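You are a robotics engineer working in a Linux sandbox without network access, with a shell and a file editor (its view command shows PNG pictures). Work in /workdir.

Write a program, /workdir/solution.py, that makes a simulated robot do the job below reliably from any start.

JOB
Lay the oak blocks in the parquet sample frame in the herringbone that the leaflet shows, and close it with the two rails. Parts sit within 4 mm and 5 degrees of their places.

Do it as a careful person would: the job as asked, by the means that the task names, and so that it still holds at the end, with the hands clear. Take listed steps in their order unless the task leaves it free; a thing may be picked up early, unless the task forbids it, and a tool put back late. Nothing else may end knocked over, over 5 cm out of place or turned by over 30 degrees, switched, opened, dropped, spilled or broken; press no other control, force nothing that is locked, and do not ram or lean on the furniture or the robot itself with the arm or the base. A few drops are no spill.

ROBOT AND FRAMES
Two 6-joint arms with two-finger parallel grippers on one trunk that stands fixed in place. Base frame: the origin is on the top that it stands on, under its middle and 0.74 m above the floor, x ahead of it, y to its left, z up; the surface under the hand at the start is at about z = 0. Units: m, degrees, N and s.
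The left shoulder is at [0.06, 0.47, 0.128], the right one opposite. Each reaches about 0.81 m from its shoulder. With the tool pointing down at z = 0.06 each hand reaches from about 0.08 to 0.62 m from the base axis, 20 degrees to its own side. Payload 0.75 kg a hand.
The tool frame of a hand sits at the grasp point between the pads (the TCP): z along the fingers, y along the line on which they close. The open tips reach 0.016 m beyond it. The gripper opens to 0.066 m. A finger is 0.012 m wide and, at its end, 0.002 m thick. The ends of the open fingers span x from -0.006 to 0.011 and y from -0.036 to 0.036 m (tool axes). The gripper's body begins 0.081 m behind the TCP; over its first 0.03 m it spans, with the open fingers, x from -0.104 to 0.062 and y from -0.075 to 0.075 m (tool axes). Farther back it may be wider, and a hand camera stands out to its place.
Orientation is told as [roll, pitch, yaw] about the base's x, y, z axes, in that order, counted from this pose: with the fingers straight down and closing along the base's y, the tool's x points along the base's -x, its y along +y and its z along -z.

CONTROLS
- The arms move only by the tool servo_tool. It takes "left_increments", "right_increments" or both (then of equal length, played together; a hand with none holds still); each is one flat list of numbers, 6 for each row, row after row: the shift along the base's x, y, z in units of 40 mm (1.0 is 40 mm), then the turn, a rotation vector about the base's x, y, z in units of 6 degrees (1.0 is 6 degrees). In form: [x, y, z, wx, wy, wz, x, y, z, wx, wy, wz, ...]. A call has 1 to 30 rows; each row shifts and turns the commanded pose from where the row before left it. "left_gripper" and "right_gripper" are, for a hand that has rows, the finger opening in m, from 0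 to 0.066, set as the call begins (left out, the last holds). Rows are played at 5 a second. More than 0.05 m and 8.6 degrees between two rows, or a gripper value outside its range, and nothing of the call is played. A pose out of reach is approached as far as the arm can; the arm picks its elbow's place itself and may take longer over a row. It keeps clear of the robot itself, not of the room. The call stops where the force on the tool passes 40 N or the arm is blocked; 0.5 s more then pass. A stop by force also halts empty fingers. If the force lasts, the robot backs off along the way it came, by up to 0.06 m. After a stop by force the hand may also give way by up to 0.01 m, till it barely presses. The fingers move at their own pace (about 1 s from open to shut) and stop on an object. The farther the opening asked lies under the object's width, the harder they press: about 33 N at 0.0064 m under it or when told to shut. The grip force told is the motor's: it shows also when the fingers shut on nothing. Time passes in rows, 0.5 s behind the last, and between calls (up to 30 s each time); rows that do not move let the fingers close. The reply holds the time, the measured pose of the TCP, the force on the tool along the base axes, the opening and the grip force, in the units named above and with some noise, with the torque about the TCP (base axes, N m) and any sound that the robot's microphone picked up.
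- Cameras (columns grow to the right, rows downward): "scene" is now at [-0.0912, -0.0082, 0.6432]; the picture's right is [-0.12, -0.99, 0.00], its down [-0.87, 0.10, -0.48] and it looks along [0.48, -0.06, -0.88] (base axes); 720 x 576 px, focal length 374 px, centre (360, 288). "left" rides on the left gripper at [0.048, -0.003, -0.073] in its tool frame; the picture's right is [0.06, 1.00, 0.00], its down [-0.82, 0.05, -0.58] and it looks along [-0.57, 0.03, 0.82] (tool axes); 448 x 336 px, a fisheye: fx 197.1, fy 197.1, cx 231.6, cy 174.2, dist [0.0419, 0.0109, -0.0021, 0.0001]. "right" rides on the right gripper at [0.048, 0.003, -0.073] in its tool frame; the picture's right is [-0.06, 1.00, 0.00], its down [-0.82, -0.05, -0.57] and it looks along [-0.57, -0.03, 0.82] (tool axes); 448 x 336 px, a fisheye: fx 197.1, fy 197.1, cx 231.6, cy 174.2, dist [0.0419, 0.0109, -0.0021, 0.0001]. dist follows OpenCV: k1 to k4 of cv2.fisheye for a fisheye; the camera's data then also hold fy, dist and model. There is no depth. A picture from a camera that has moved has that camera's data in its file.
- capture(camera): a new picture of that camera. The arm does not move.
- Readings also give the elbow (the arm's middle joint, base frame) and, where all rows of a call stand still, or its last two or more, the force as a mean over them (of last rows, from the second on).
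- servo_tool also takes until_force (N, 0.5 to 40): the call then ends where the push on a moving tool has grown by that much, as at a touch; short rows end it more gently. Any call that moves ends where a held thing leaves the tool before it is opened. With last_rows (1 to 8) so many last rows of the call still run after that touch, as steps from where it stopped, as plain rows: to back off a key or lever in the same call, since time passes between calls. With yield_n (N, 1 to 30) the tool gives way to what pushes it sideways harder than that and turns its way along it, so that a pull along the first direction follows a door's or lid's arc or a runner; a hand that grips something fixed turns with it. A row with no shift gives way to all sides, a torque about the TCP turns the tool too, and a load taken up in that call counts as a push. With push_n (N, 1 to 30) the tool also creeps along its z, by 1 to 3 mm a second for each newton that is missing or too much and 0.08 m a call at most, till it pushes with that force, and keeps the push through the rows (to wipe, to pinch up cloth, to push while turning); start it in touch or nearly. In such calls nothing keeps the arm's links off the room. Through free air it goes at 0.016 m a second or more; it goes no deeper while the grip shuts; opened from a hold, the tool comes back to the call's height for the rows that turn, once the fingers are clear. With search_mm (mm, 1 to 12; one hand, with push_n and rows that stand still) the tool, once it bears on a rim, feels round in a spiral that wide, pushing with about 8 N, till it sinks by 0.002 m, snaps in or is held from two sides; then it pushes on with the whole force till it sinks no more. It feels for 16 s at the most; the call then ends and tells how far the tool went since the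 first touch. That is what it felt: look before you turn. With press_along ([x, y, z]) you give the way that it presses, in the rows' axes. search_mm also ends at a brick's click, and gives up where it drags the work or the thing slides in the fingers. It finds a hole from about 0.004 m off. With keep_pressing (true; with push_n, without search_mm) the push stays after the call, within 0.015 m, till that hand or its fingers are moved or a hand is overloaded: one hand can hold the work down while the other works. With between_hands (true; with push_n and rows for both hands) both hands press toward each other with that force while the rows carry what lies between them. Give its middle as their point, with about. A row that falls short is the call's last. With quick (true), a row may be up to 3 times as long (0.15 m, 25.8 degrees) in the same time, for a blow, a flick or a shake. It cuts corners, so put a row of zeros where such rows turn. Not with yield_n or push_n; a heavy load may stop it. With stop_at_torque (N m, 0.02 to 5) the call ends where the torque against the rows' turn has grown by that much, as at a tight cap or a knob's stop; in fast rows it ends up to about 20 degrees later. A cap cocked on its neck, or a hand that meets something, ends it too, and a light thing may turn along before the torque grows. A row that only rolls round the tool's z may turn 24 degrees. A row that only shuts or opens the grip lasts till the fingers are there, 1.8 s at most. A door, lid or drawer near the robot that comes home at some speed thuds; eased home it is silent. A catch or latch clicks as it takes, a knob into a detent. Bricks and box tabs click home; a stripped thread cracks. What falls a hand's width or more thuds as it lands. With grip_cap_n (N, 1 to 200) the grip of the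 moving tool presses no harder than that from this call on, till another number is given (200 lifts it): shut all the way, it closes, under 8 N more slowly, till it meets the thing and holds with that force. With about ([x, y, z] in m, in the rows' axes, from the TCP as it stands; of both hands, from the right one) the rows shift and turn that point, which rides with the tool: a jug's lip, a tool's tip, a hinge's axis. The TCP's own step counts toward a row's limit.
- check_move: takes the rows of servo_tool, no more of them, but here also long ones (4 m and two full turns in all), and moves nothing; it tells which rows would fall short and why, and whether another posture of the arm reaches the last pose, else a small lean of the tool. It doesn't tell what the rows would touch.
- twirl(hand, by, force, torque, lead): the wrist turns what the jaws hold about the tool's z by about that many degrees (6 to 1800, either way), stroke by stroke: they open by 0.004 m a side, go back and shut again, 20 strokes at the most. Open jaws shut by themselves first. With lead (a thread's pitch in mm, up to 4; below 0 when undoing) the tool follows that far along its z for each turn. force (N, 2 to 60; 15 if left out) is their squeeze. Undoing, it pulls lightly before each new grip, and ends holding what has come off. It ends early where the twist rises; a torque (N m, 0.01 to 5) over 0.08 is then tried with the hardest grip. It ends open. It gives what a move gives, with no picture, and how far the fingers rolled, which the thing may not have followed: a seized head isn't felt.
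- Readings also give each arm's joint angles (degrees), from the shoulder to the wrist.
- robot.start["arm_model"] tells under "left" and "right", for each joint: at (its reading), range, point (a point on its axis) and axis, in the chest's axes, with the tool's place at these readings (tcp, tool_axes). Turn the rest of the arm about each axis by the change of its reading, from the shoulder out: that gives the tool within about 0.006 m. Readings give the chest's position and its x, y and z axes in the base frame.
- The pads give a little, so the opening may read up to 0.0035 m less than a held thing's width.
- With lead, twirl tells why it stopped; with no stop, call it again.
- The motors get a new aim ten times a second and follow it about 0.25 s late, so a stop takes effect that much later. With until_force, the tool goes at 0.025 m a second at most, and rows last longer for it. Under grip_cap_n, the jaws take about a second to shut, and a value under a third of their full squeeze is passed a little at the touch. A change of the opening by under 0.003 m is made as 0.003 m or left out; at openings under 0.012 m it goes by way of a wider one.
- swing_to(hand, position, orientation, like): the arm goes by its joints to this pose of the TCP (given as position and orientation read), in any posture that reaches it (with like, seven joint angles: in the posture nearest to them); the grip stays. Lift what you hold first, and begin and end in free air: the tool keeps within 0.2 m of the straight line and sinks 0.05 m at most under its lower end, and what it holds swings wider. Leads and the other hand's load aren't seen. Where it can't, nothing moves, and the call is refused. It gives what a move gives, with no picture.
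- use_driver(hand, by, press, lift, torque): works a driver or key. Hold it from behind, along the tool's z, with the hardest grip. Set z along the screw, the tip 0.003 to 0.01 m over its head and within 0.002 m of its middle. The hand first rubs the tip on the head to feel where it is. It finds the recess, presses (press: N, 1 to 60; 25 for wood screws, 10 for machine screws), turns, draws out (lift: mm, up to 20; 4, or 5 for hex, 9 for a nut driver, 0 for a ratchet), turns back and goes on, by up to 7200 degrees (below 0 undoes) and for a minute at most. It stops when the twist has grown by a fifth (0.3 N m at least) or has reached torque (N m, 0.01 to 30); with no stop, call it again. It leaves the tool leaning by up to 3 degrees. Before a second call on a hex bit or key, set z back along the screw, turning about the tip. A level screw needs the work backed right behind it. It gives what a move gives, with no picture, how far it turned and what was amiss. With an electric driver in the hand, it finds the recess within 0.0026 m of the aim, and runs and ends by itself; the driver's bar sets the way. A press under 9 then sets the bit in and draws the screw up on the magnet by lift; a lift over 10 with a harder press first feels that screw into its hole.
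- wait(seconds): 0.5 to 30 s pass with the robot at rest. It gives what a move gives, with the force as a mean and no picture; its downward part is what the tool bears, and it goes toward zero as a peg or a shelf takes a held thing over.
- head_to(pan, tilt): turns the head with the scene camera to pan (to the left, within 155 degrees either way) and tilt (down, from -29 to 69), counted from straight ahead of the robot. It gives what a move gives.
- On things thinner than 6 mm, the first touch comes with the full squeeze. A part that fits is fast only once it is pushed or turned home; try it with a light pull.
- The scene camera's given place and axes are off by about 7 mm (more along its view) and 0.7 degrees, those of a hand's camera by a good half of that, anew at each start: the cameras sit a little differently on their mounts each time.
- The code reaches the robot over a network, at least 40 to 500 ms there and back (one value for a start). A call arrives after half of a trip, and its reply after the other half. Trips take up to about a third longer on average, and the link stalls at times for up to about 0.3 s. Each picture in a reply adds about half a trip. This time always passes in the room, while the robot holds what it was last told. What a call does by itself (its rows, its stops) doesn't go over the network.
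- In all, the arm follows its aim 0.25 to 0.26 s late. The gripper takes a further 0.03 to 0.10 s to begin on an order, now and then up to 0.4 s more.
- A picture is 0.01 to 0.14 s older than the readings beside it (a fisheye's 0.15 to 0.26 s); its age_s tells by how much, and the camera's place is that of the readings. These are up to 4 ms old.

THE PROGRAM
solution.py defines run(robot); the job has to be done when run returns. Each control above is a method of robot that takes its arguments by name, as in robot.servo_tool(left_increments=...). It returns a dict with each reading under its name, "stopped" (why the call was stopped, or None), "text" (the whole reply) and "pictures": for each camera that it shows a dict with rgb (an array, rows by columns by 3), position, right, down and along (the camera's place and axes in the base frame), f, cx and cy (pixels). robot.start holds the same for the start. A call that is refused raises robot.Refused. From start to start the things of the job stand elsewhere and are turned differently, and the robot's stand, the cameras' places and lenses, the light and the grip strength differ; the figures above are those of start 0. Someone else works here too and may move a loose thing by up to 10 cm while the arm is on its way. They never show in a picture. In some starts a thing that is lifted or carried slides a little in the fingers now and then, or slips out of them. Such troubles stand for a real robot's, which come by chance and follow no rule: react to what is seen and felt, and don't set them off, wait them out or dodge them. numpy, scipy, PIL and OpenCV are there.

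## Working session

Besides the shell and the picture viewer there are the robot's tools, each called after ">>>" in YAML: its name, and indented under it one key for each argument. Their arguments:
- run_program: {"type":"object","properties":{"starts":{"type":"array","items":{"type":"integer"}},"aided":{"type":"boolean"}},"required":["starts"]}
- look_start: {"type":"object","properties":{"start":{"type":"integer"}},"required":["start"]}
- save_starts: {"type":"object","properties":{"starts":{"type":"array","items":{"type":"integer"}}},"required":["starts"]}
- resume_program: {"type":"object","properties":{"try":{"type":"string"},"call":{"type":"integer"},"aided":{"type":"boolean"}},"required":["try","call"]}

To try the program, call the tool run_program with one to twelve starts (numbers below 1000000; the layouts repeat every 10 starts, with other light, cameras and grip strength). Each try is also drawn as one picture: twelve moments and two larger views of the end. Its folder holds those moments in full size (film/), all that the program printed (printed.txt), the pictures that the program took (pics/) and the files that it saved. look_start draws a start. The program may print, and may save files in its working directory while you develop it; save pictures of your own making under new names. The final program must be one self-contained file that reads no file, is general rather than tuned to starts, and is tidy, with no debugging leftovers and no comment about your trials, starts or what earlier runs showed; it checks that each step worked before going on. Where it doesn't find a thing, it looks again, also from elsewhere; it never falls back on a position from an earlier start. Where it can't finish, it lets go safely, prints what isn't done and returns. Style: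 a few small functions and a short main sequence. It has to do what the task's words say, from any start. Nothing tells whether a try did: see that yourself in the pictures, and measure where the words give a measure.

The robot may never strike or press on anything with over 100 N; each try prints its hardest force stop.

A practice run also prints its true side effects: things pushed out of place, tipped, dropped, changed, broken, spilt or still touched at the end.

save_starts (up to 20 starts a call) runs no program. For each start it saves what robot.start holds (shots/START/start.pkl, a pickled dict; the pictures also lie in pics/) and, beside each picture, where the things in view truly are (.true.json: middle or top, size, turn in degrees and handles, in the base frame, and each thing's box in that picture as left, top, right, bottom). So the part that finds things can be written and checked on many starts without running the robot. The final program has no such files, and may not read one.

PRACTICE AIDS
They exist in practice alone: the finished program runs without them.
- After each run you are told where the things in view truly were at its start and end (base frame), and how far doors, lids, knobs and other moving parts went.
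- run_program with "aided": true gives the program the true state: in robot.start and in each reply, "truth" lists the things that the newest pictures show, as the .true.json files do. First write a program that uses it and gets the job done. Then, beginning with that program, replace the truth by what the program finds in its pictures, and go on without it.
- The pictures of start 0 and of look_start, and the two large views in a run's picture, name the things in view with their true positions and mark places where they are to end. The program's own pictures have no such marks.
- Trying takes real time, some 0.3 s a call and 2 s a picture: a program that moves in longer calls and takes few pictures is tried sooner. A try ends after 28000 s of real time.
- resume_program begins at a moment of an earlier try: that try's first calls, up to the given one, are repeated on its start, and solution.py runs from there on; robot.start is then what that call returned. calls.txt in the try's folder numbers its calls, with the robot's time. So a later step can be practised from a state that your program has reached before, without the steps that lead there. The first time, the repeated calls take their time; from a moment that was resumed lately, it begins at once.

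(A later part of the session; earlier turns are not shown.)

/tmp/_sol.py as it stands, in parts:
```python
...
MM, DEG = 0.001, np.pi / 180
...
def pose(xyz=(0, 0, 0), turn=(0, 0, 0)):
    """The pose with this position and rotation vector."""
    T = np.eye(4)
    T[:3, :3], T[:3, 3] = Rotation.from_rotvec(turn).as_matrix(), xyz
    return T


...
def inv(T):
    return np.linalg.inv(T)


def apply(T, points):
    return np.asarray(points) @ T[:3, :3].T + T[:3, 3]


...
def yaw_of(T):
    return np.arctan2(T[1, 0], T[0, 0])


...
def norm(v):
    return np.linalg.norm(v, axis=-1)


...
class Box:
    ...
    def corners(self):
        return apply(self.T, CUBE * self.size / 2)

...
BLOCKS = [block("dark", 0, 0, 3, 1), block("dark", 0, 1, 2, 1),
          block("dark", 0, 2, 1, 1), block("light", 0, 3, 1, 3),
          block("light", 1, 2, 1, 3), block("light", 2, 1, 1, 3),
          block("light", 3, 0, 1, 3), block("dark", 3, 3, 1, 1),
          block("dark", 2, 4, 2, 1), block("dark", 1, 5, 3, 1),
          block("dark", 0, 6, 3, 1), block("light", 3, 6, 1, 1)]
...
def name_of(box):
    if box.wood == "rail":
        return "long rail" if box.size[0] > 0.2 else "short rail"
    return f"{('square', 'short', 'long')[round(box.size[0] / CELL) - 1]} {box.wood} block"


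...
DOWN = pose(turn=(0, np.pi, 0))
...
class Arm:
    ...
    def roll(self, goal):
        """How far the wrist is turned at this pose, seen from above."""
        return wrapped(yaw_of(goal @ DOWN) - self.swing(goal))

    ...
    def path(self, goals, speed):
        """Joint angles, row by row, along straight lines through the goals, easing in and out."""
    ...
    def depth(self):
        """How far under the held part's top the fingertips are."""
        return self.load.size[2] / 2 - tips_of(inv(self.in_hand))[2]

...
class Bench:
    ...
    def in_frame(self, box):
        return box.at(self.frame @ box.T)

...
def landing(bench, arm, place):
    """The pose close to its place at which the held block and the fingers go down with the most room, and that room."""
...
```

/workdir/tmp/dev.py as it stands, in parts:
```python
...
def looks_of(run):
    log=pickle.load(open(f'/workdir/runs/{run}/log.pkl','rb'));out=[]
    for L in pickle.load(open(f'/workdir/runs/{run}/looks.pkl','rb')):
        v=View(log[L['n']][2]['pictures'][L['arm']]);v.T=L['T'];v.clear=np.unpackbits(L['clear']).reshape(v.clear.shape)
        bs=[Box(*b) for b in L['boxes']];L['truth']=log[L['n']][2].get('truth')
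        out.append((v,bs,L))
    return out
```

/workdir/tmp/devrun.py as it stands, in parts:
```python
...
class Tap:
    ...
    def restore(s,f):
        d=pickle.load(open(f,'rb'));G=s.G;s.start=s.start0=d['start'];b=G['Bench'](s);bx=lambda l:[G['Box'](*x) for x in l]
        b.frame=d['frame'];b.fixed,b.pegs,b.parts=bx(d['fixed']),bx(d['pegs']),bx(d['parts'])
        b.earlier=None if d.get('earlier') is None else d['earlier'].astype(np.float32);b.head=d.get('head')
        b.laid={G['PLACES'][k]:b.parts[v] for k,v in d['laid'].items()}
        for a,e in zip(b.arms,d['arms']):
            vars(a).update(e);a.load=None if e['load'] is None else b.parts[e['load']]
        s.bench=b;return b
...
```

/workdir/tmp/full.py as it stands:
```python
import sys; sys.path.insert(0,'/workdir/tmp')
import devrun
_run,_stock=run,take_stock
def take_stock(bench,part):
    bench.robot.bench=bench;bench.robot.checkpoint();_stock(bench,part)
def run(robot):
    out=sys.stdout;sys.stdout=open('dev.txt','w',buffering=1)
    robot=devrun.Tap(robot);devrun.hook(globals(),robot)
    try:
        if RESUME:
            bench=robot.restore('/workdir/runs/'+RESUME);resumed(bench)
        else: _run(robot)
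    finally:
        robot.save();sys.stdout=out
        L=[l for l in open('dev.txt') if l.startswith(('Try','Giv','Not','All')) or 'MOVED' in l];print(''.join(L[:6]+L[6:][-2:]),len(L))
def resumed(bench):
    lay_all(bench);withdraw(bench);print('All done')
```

View /workdir/tmp/a.png

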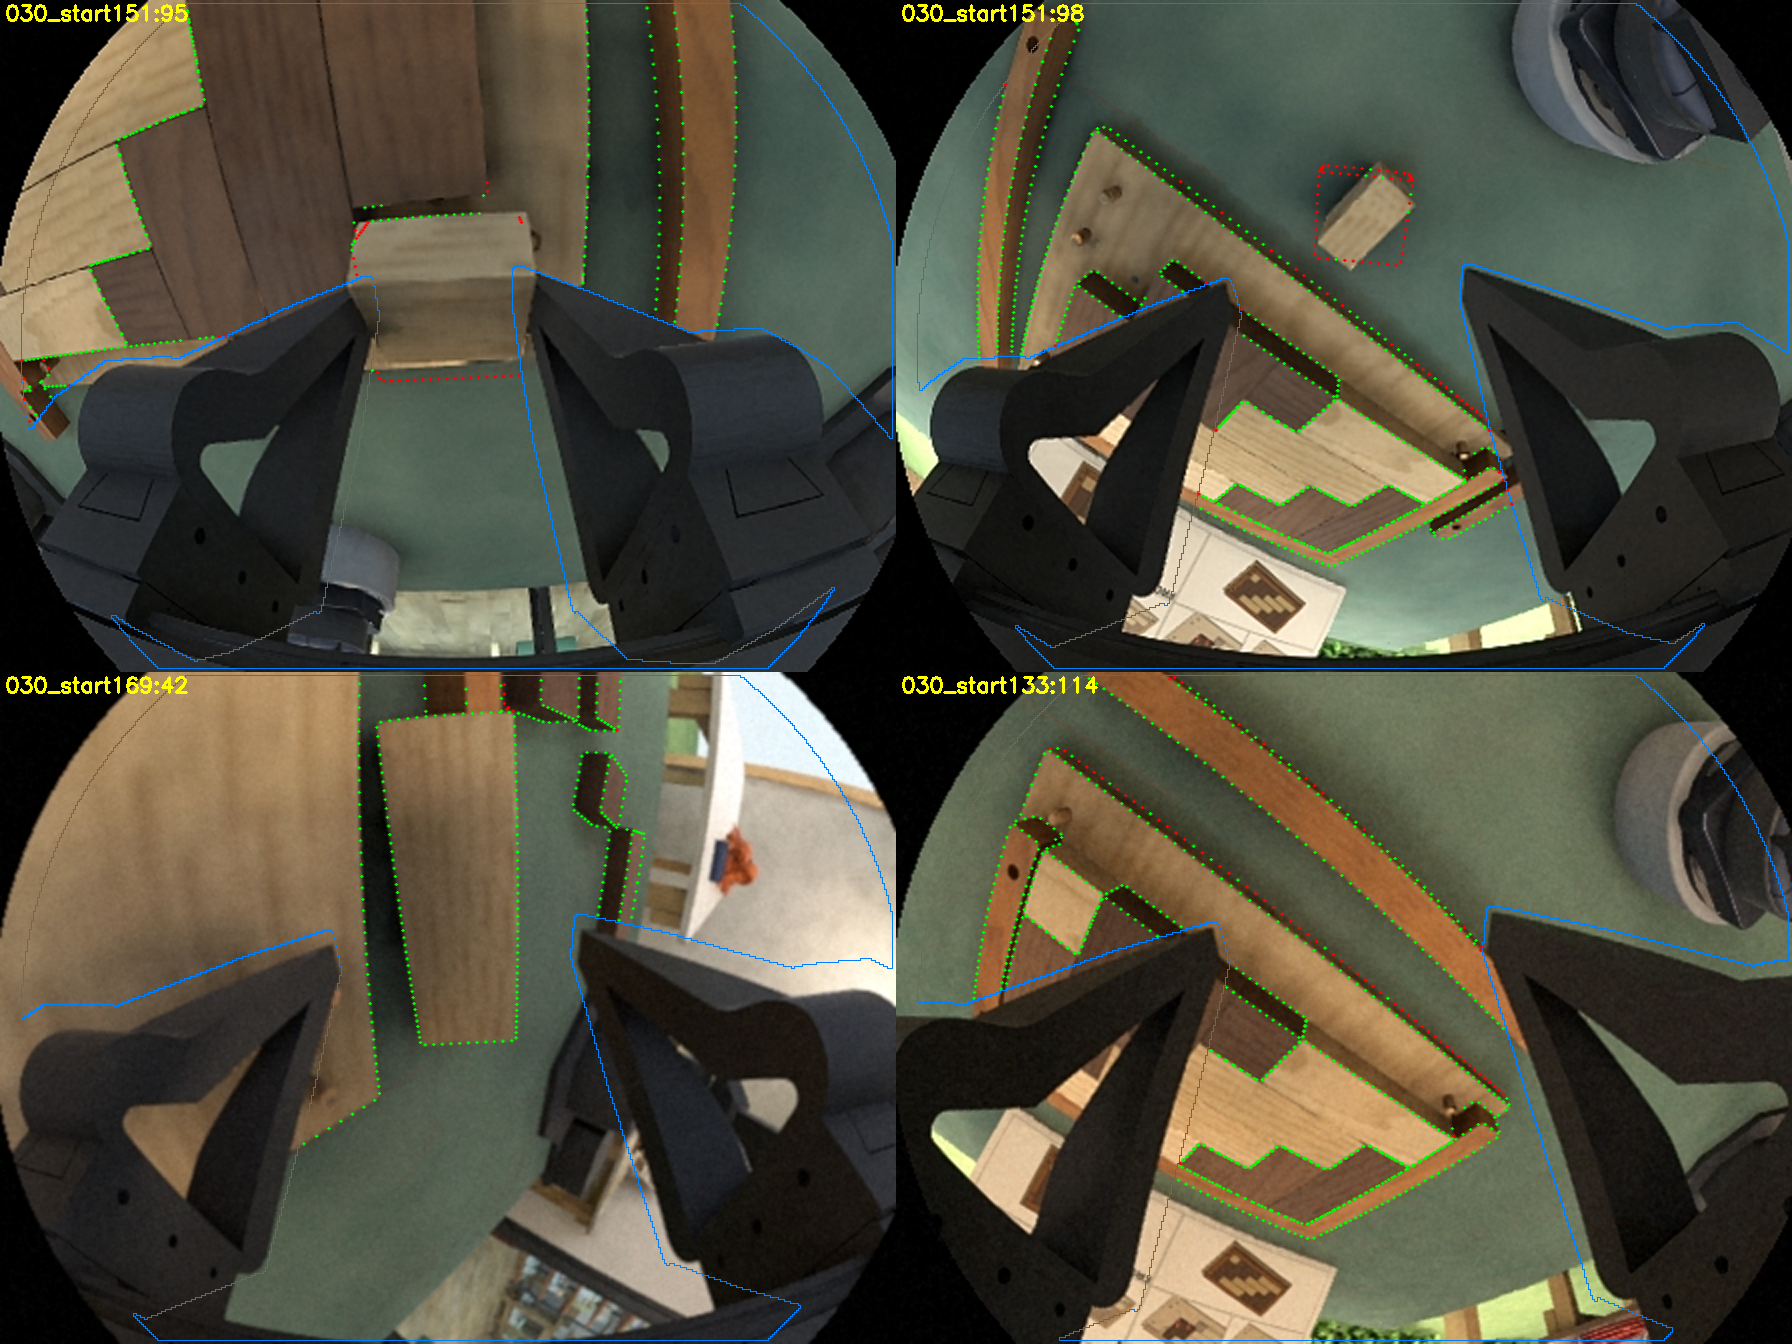

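```bash
cd /workdir
cat >> tmp/dev.py <<'E'
def bench_at(run,n):
    import devrun
    class R: Refused=KeyError;start={}
    t=devrun.Tap(R);t.G=vars(S);return t.restore(f'/workdir/runs/{run}/cp{n}.pkl')
E
cat > /tmp/t6.py <<'E'
import sys;sys.path.insert(0,'/workdir/tmp')
from dev import *
b=bench_at('030_start122',702);a=b.arms[0]
print(a.tool,'\n',a.q/DEG,'\n',a.chain.limits/DEG,a.roll(a.tool)/DEG,a.load)
# landing for the square
v,bs,L=looks_of('030_start18')[91]
import os;print(sorted(os.listdir('runs/030_start18'))[:40])
b=bench_at('030_start18',672);b.parts=bs[3:];a=b.arms[1];a.load=bs[L['load']]
a.in_hand=pose(MM*np.r_[.2,1.2,16.2])@DOWN;print(a.depth())
pl=b.in_frame(BLOCKS[11]);T,m=landing(b,a,pl);print((inv(b.frame)@T)[:3,3]*1e3-BLOCKS[11].centre*1e3,yaw_of(inv(b.frame)@T)/DEG,m)
for p in b.parts:
    if norm(p.centre-pl.centre)<.1: print(name_of(p),apply(inv(b.frame),p.corners()).min(0)*1e3,apply(inv(b.frame),p.corners()).max(0)*1e3)
E
python /tmp/t6.py
```

```text
[[ 0.   1.   0.   0.1]
 [ 0.9 -0.   0.5 -0. ]
 [ 0.5  0.  -0.9  0. ]
 [ 0.   0.   0.   1. ]] 
 [ 82.6  61.7  29.   -4.  117.6  -9.2] 
 [[-171. -100.    6. -171. -101. -171.]
 [ 171.   66.  174.  171.  122.  171.]] -10.258772699502115 None
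['calls.txt', 'cp116.pkl', 'cp157.pkl', 'cp212.pkl', 'cp257.pkl', 'cp311.pkl', 'cp357.pkl', 'cp397.pkl', 'cp42.pkl', 'cp434.pkl', 'cp474.pkl', 'cp509.pkl', 'cp544.pkl', 'cp581.pkl', 'cp672.pkl', 'cp723.pkl', 'cp77.pkl', 'dbg', 'dev.txt', 'film', 'film.png', 'log.pkl', 'looks.pkl', 'pics', 'printed.txt', 'solution.py']
0.009800000000000001
[ -6. -26.   0.] 175.49999999999997 0.0017368952084800826
long dark block [-166.9 -250.5   12. ] [ -41.3 -208.8   32. ]
long dark block [-125.6 -292.2   12. ] [   0.1 -250.3   32. ]
short dark block [-166.7 -208.8   12. ] [ -83.  -167.1   32. ]
square light block [-166.6 -292.8   48.4] [-125.  -251.2   68.4]
```

```bash
cd /workdir; ls; cat build.sh; wc -l src/*
```

```text
build.sh
pics
runs
shots
solution.py
src
start0
tmp
#!/bin/bash
# build.sh final | dev [RUN/cpN.pkl [extra.py]]
cd /workdir
python - "$@" <<'P'
import sys,glob
s='\n\n'.join(open(f).read() for f in sorted(glob.glob('src/*.py')))
if sys.argv[1]!='final':
    s+='\nRESUME=%r\n'%(sys.argv[2] if len(sys.argv)>2 else None)+open('tmp/full.py').read()
    if len(sys.argv)>3: s+=open(sys.argv[3]).read()
open('solution.py','w').write(s)
P
python -c "import solution" && wc -l solution.py
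  114 src/a_geom.py
   56 src/b_plan.py
  269 src/c_vision.py
  171 src/d_survey.py
  255 src/e_arm.py
  185 src/f_bench.py
  377 src/g_work.py
   88 src/h_main.py
 1515 total
```

```bash
cd /workdir; cat src/a_geom.py src/b_plan.py
```

```text
"""Lay the herringbone parquet sample: twelve oak blocks in the leaflet's order, then the two rails.

All poses are 4x4 matrices in metres. The head camera finds the parts, the hand cameras measure
them and the hand itself by fitting box models to picture edges, and every part is set down beside
its place and pushed home into the corner that the walls and its neighbours form.
"""
from contextlib import suppress
from dataclasses import dataclass
from itertools import chain, product

import cv2
import numpy as np
from scipy.spatial.transform import Rotation

MM, DEG = 0.001, np.pi / 180


# ---------------------------------------------------------------- poses and boxes

def pose(xyz=(0, 0, 0), turn=(0, 0, 0)):
    """The pose with this position and rotation vector."""
    T = np.eye(4)
    T[:3, :3], T[:3, 3] = Rotation.from_rotvec(turn).as_matrix(), xyz
    return T


def flat(x=0.0, y=0.0, z=0.0, yaw=0.0):
    return pose((x, y, z), (0, 0, yaw))


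def inv(T):
    return np.linalg.inv(T)


def apply(T, points):
    return np.asarray(points) @ T[:3, :3].T + T[:3, 3]


def gap(A, B):
    """Shift and rotation vector, in the base's axes, that lead from pose A to pose B."""
    return np.r_[B[:3, 3] - A[:3, 3], Rotation.from_matrix(B[:3, :3] @ A[:3, :3].T).as_rotvec()]


def nudge(step, pivot):
    """The motion that shifts by step[:3] and turns by step[3:] about the pivot."""
    return pose(pivot + step[:3], step[3:]) @ pose(-pivot)


def yaw_of(T):
    return np.arctan2(T[1, 0], T[0, 0])


def wrapped(angle):
    return (angle + np.pi) % (2 * np.pi) - np.pi


def norm(v):
    return np.linalg.norm(v, axis=-1)


@dataclass(eq=False)
class Box:
    wood: str
    size: np.ndarray
    T: np.ndarray

    @property
    def centre(self):
        return self.T[:3, 3]

    @property
    def level(self):
        return self.T[2, 2] > 0.9999

    def at(self, T):
        return Box(self.wood, self.size, T)

    def rolled(self):
        """The same box in the same place, counting the next long face as its top."""
        return Box(self.wood, self.size[[0, 2, 1]], self.T @ pose(turn=(np.pi / 2, 0, 0)))

    def corners(self):
        return apply(self.T, CUBE * self.size / 2)

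    def section(self):
        """Points all over the box's middle layer, closest along the rim, in its own axes."""
        x, y = (np.linspace(-s / 2, s / 2, 2 * int(s / 0.007) + 1) for s in self.size[:2])
        return np.array([(a, b, 0) for i, a in enumerate(x) for j, b in enumerate(y)
                         if i in (0, len(x) - 1) or j in (0, len(y) - 1) or i % 2 == j % 2 == 0])

    def distance(self, points):
        """How far the points lie outside; a peg is round."""
        p = np.abs(apply(inv(self.T), points))
        if self.wood == "peg":
            p[..., 0], p[..., 1] = norm(p[..., :2]), 0
        out = p - self.size / 2
        return norm(np.maximum(out, 0)) + np.minimum(out.max(-1), 0)


CUBE = np.array([(x, y, z) for x in (-1, 1) for y in (-1, 1) for z in (-1, 1)], float)
CUBE_EDGES = [(a, b) for a in range(8) for b in range(a) if a ^ b in (1, 2, 4)]


def cast(origin, rays, boxes):
    """For each ray: the distance to the first box, and that box's index or -1."""
    depth, index = np.full(len(rays), np.inf), np.full(len(rays), -1)
    for k, box in enumerate(boxes):
        R = box.T[:3, :3]
        o, d = (origin - box.centre) @ R, rays @ R + 1e-12
        middle, reach = -o / d, box.size / 2 / np.abs(d)
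        enter, leave = np.maximum.reduce(list((middle - reach).T)), np.minimum.reduce(list((middle + reach).T))
        hit = (enter < leave) & (enter > 0) & (enter < depth)
        depth[hit], index[hit] = enter[hit], k
    return depth, index
# ---------------------------------------------------------------- the sample, in the frame's own axes
# The origin lies on the table under the corner between the two fixed walls; the field is at -x, -y.

CELL, THICK, FLOOR, RAIL = 42 * MM, 20 * MM, 12 * MM, 22 * MM


def slab(wood, x0, x1, y0, y1, z0, z1):
    """The box between these bounds in mm, with its own x along its longer side."""
    dx, dy, dz = (x1 - x0) * MM, (y1 - y0) * MM, (z1 - z0) * MM
    T = flat((x0 + x1) / 2 * MM, (y0 + y1) / 2 * MM, (z0 + z1) / 2 * MM, np.pi / 2 if dy > dx else 0)
    return Box(wood, np.array([max(dx, dy), min(dx, dy), dz]), T)


def block(wood, row, column, rows, columns):
    """A block over these cells, pushed up to its neighbours; it is a little smaller than the cells."""
    x, y, dx, dy = -41.7 * (row + rows / 2), -41.7 * (column + columns / 2), 21 * rows - 0.2, 21 * columns - 0.2
    return slab(wood, x - dx, x + dx, y - dy, y + dy, 12, 32)


FRAME = [slab("board", -203, 26, -329, 26, 0, 12), slab("rail", 0, 22, -317, 22, 12, 32),
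         slab("rail", -191, 0, 0, 22, 12, 32)]
PEGS = [slab("peg", x - 4, x + 4, y - 4, y + 4, 12, 26)
        for x, y in ((-24.5, -306), (-144.5, -306), (-180, -299.5), (-180, -17.5))]
BLOCKS = [block("dark", 0, 0, 3, 1), block("dark", 0, 1, 2, 1),
          block("dark", 0, 2, 1, 1), block("light", 0, 3, 1, 3),
          block("light", 1, 2, 1, 3), block("light", 2, 1, 1, 3),
          block("light", 3, 0, 1, 3), block("dark", 3, 3, 1, 1),
          block("dark", 2, 4, 2, 1), block("dark", 1, 5, 3, 1),
          block("dark", 0, 6, 3, 1), block("light", 3, 6, 1, 1)]
RAILS = [slab("rail", -168.5, -0.5, -317, -295, 12, 32), slab("rail", -191, -169, -316.5, -0.5, 12, 32)]
PLACES = BLOCKS + RAILS


def alike(a, b):
    return a.wood == b.wood and np.allclose(sorted(a.size), sorted(b.size))


def on_edge(box):
    return box.size[2] > box.size[1]


def name_of(box):
    if box.wood == "rail":
        return "long rail" if box.size[0] > 0.2 else "short rail"
    return f"{('square', 'short', 'long')[round(box.size[0] / CELL) - 1]} {box.wood} block"


def same_poses(box):
    """The poses in which the box fills the same space with the same face up."""
    turns = 4 if np.isclose(box.size[0], box.size[1]) else 2
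    return [box.T @ flat(yaw=2 * np.pi * k / turns) for k in range(turns)]


def misfit(part, place):
    """How far the part's worst corner lies from the place's."""
    return norm(part.corners()[:, None] - place.corners()).min(1).max()
```

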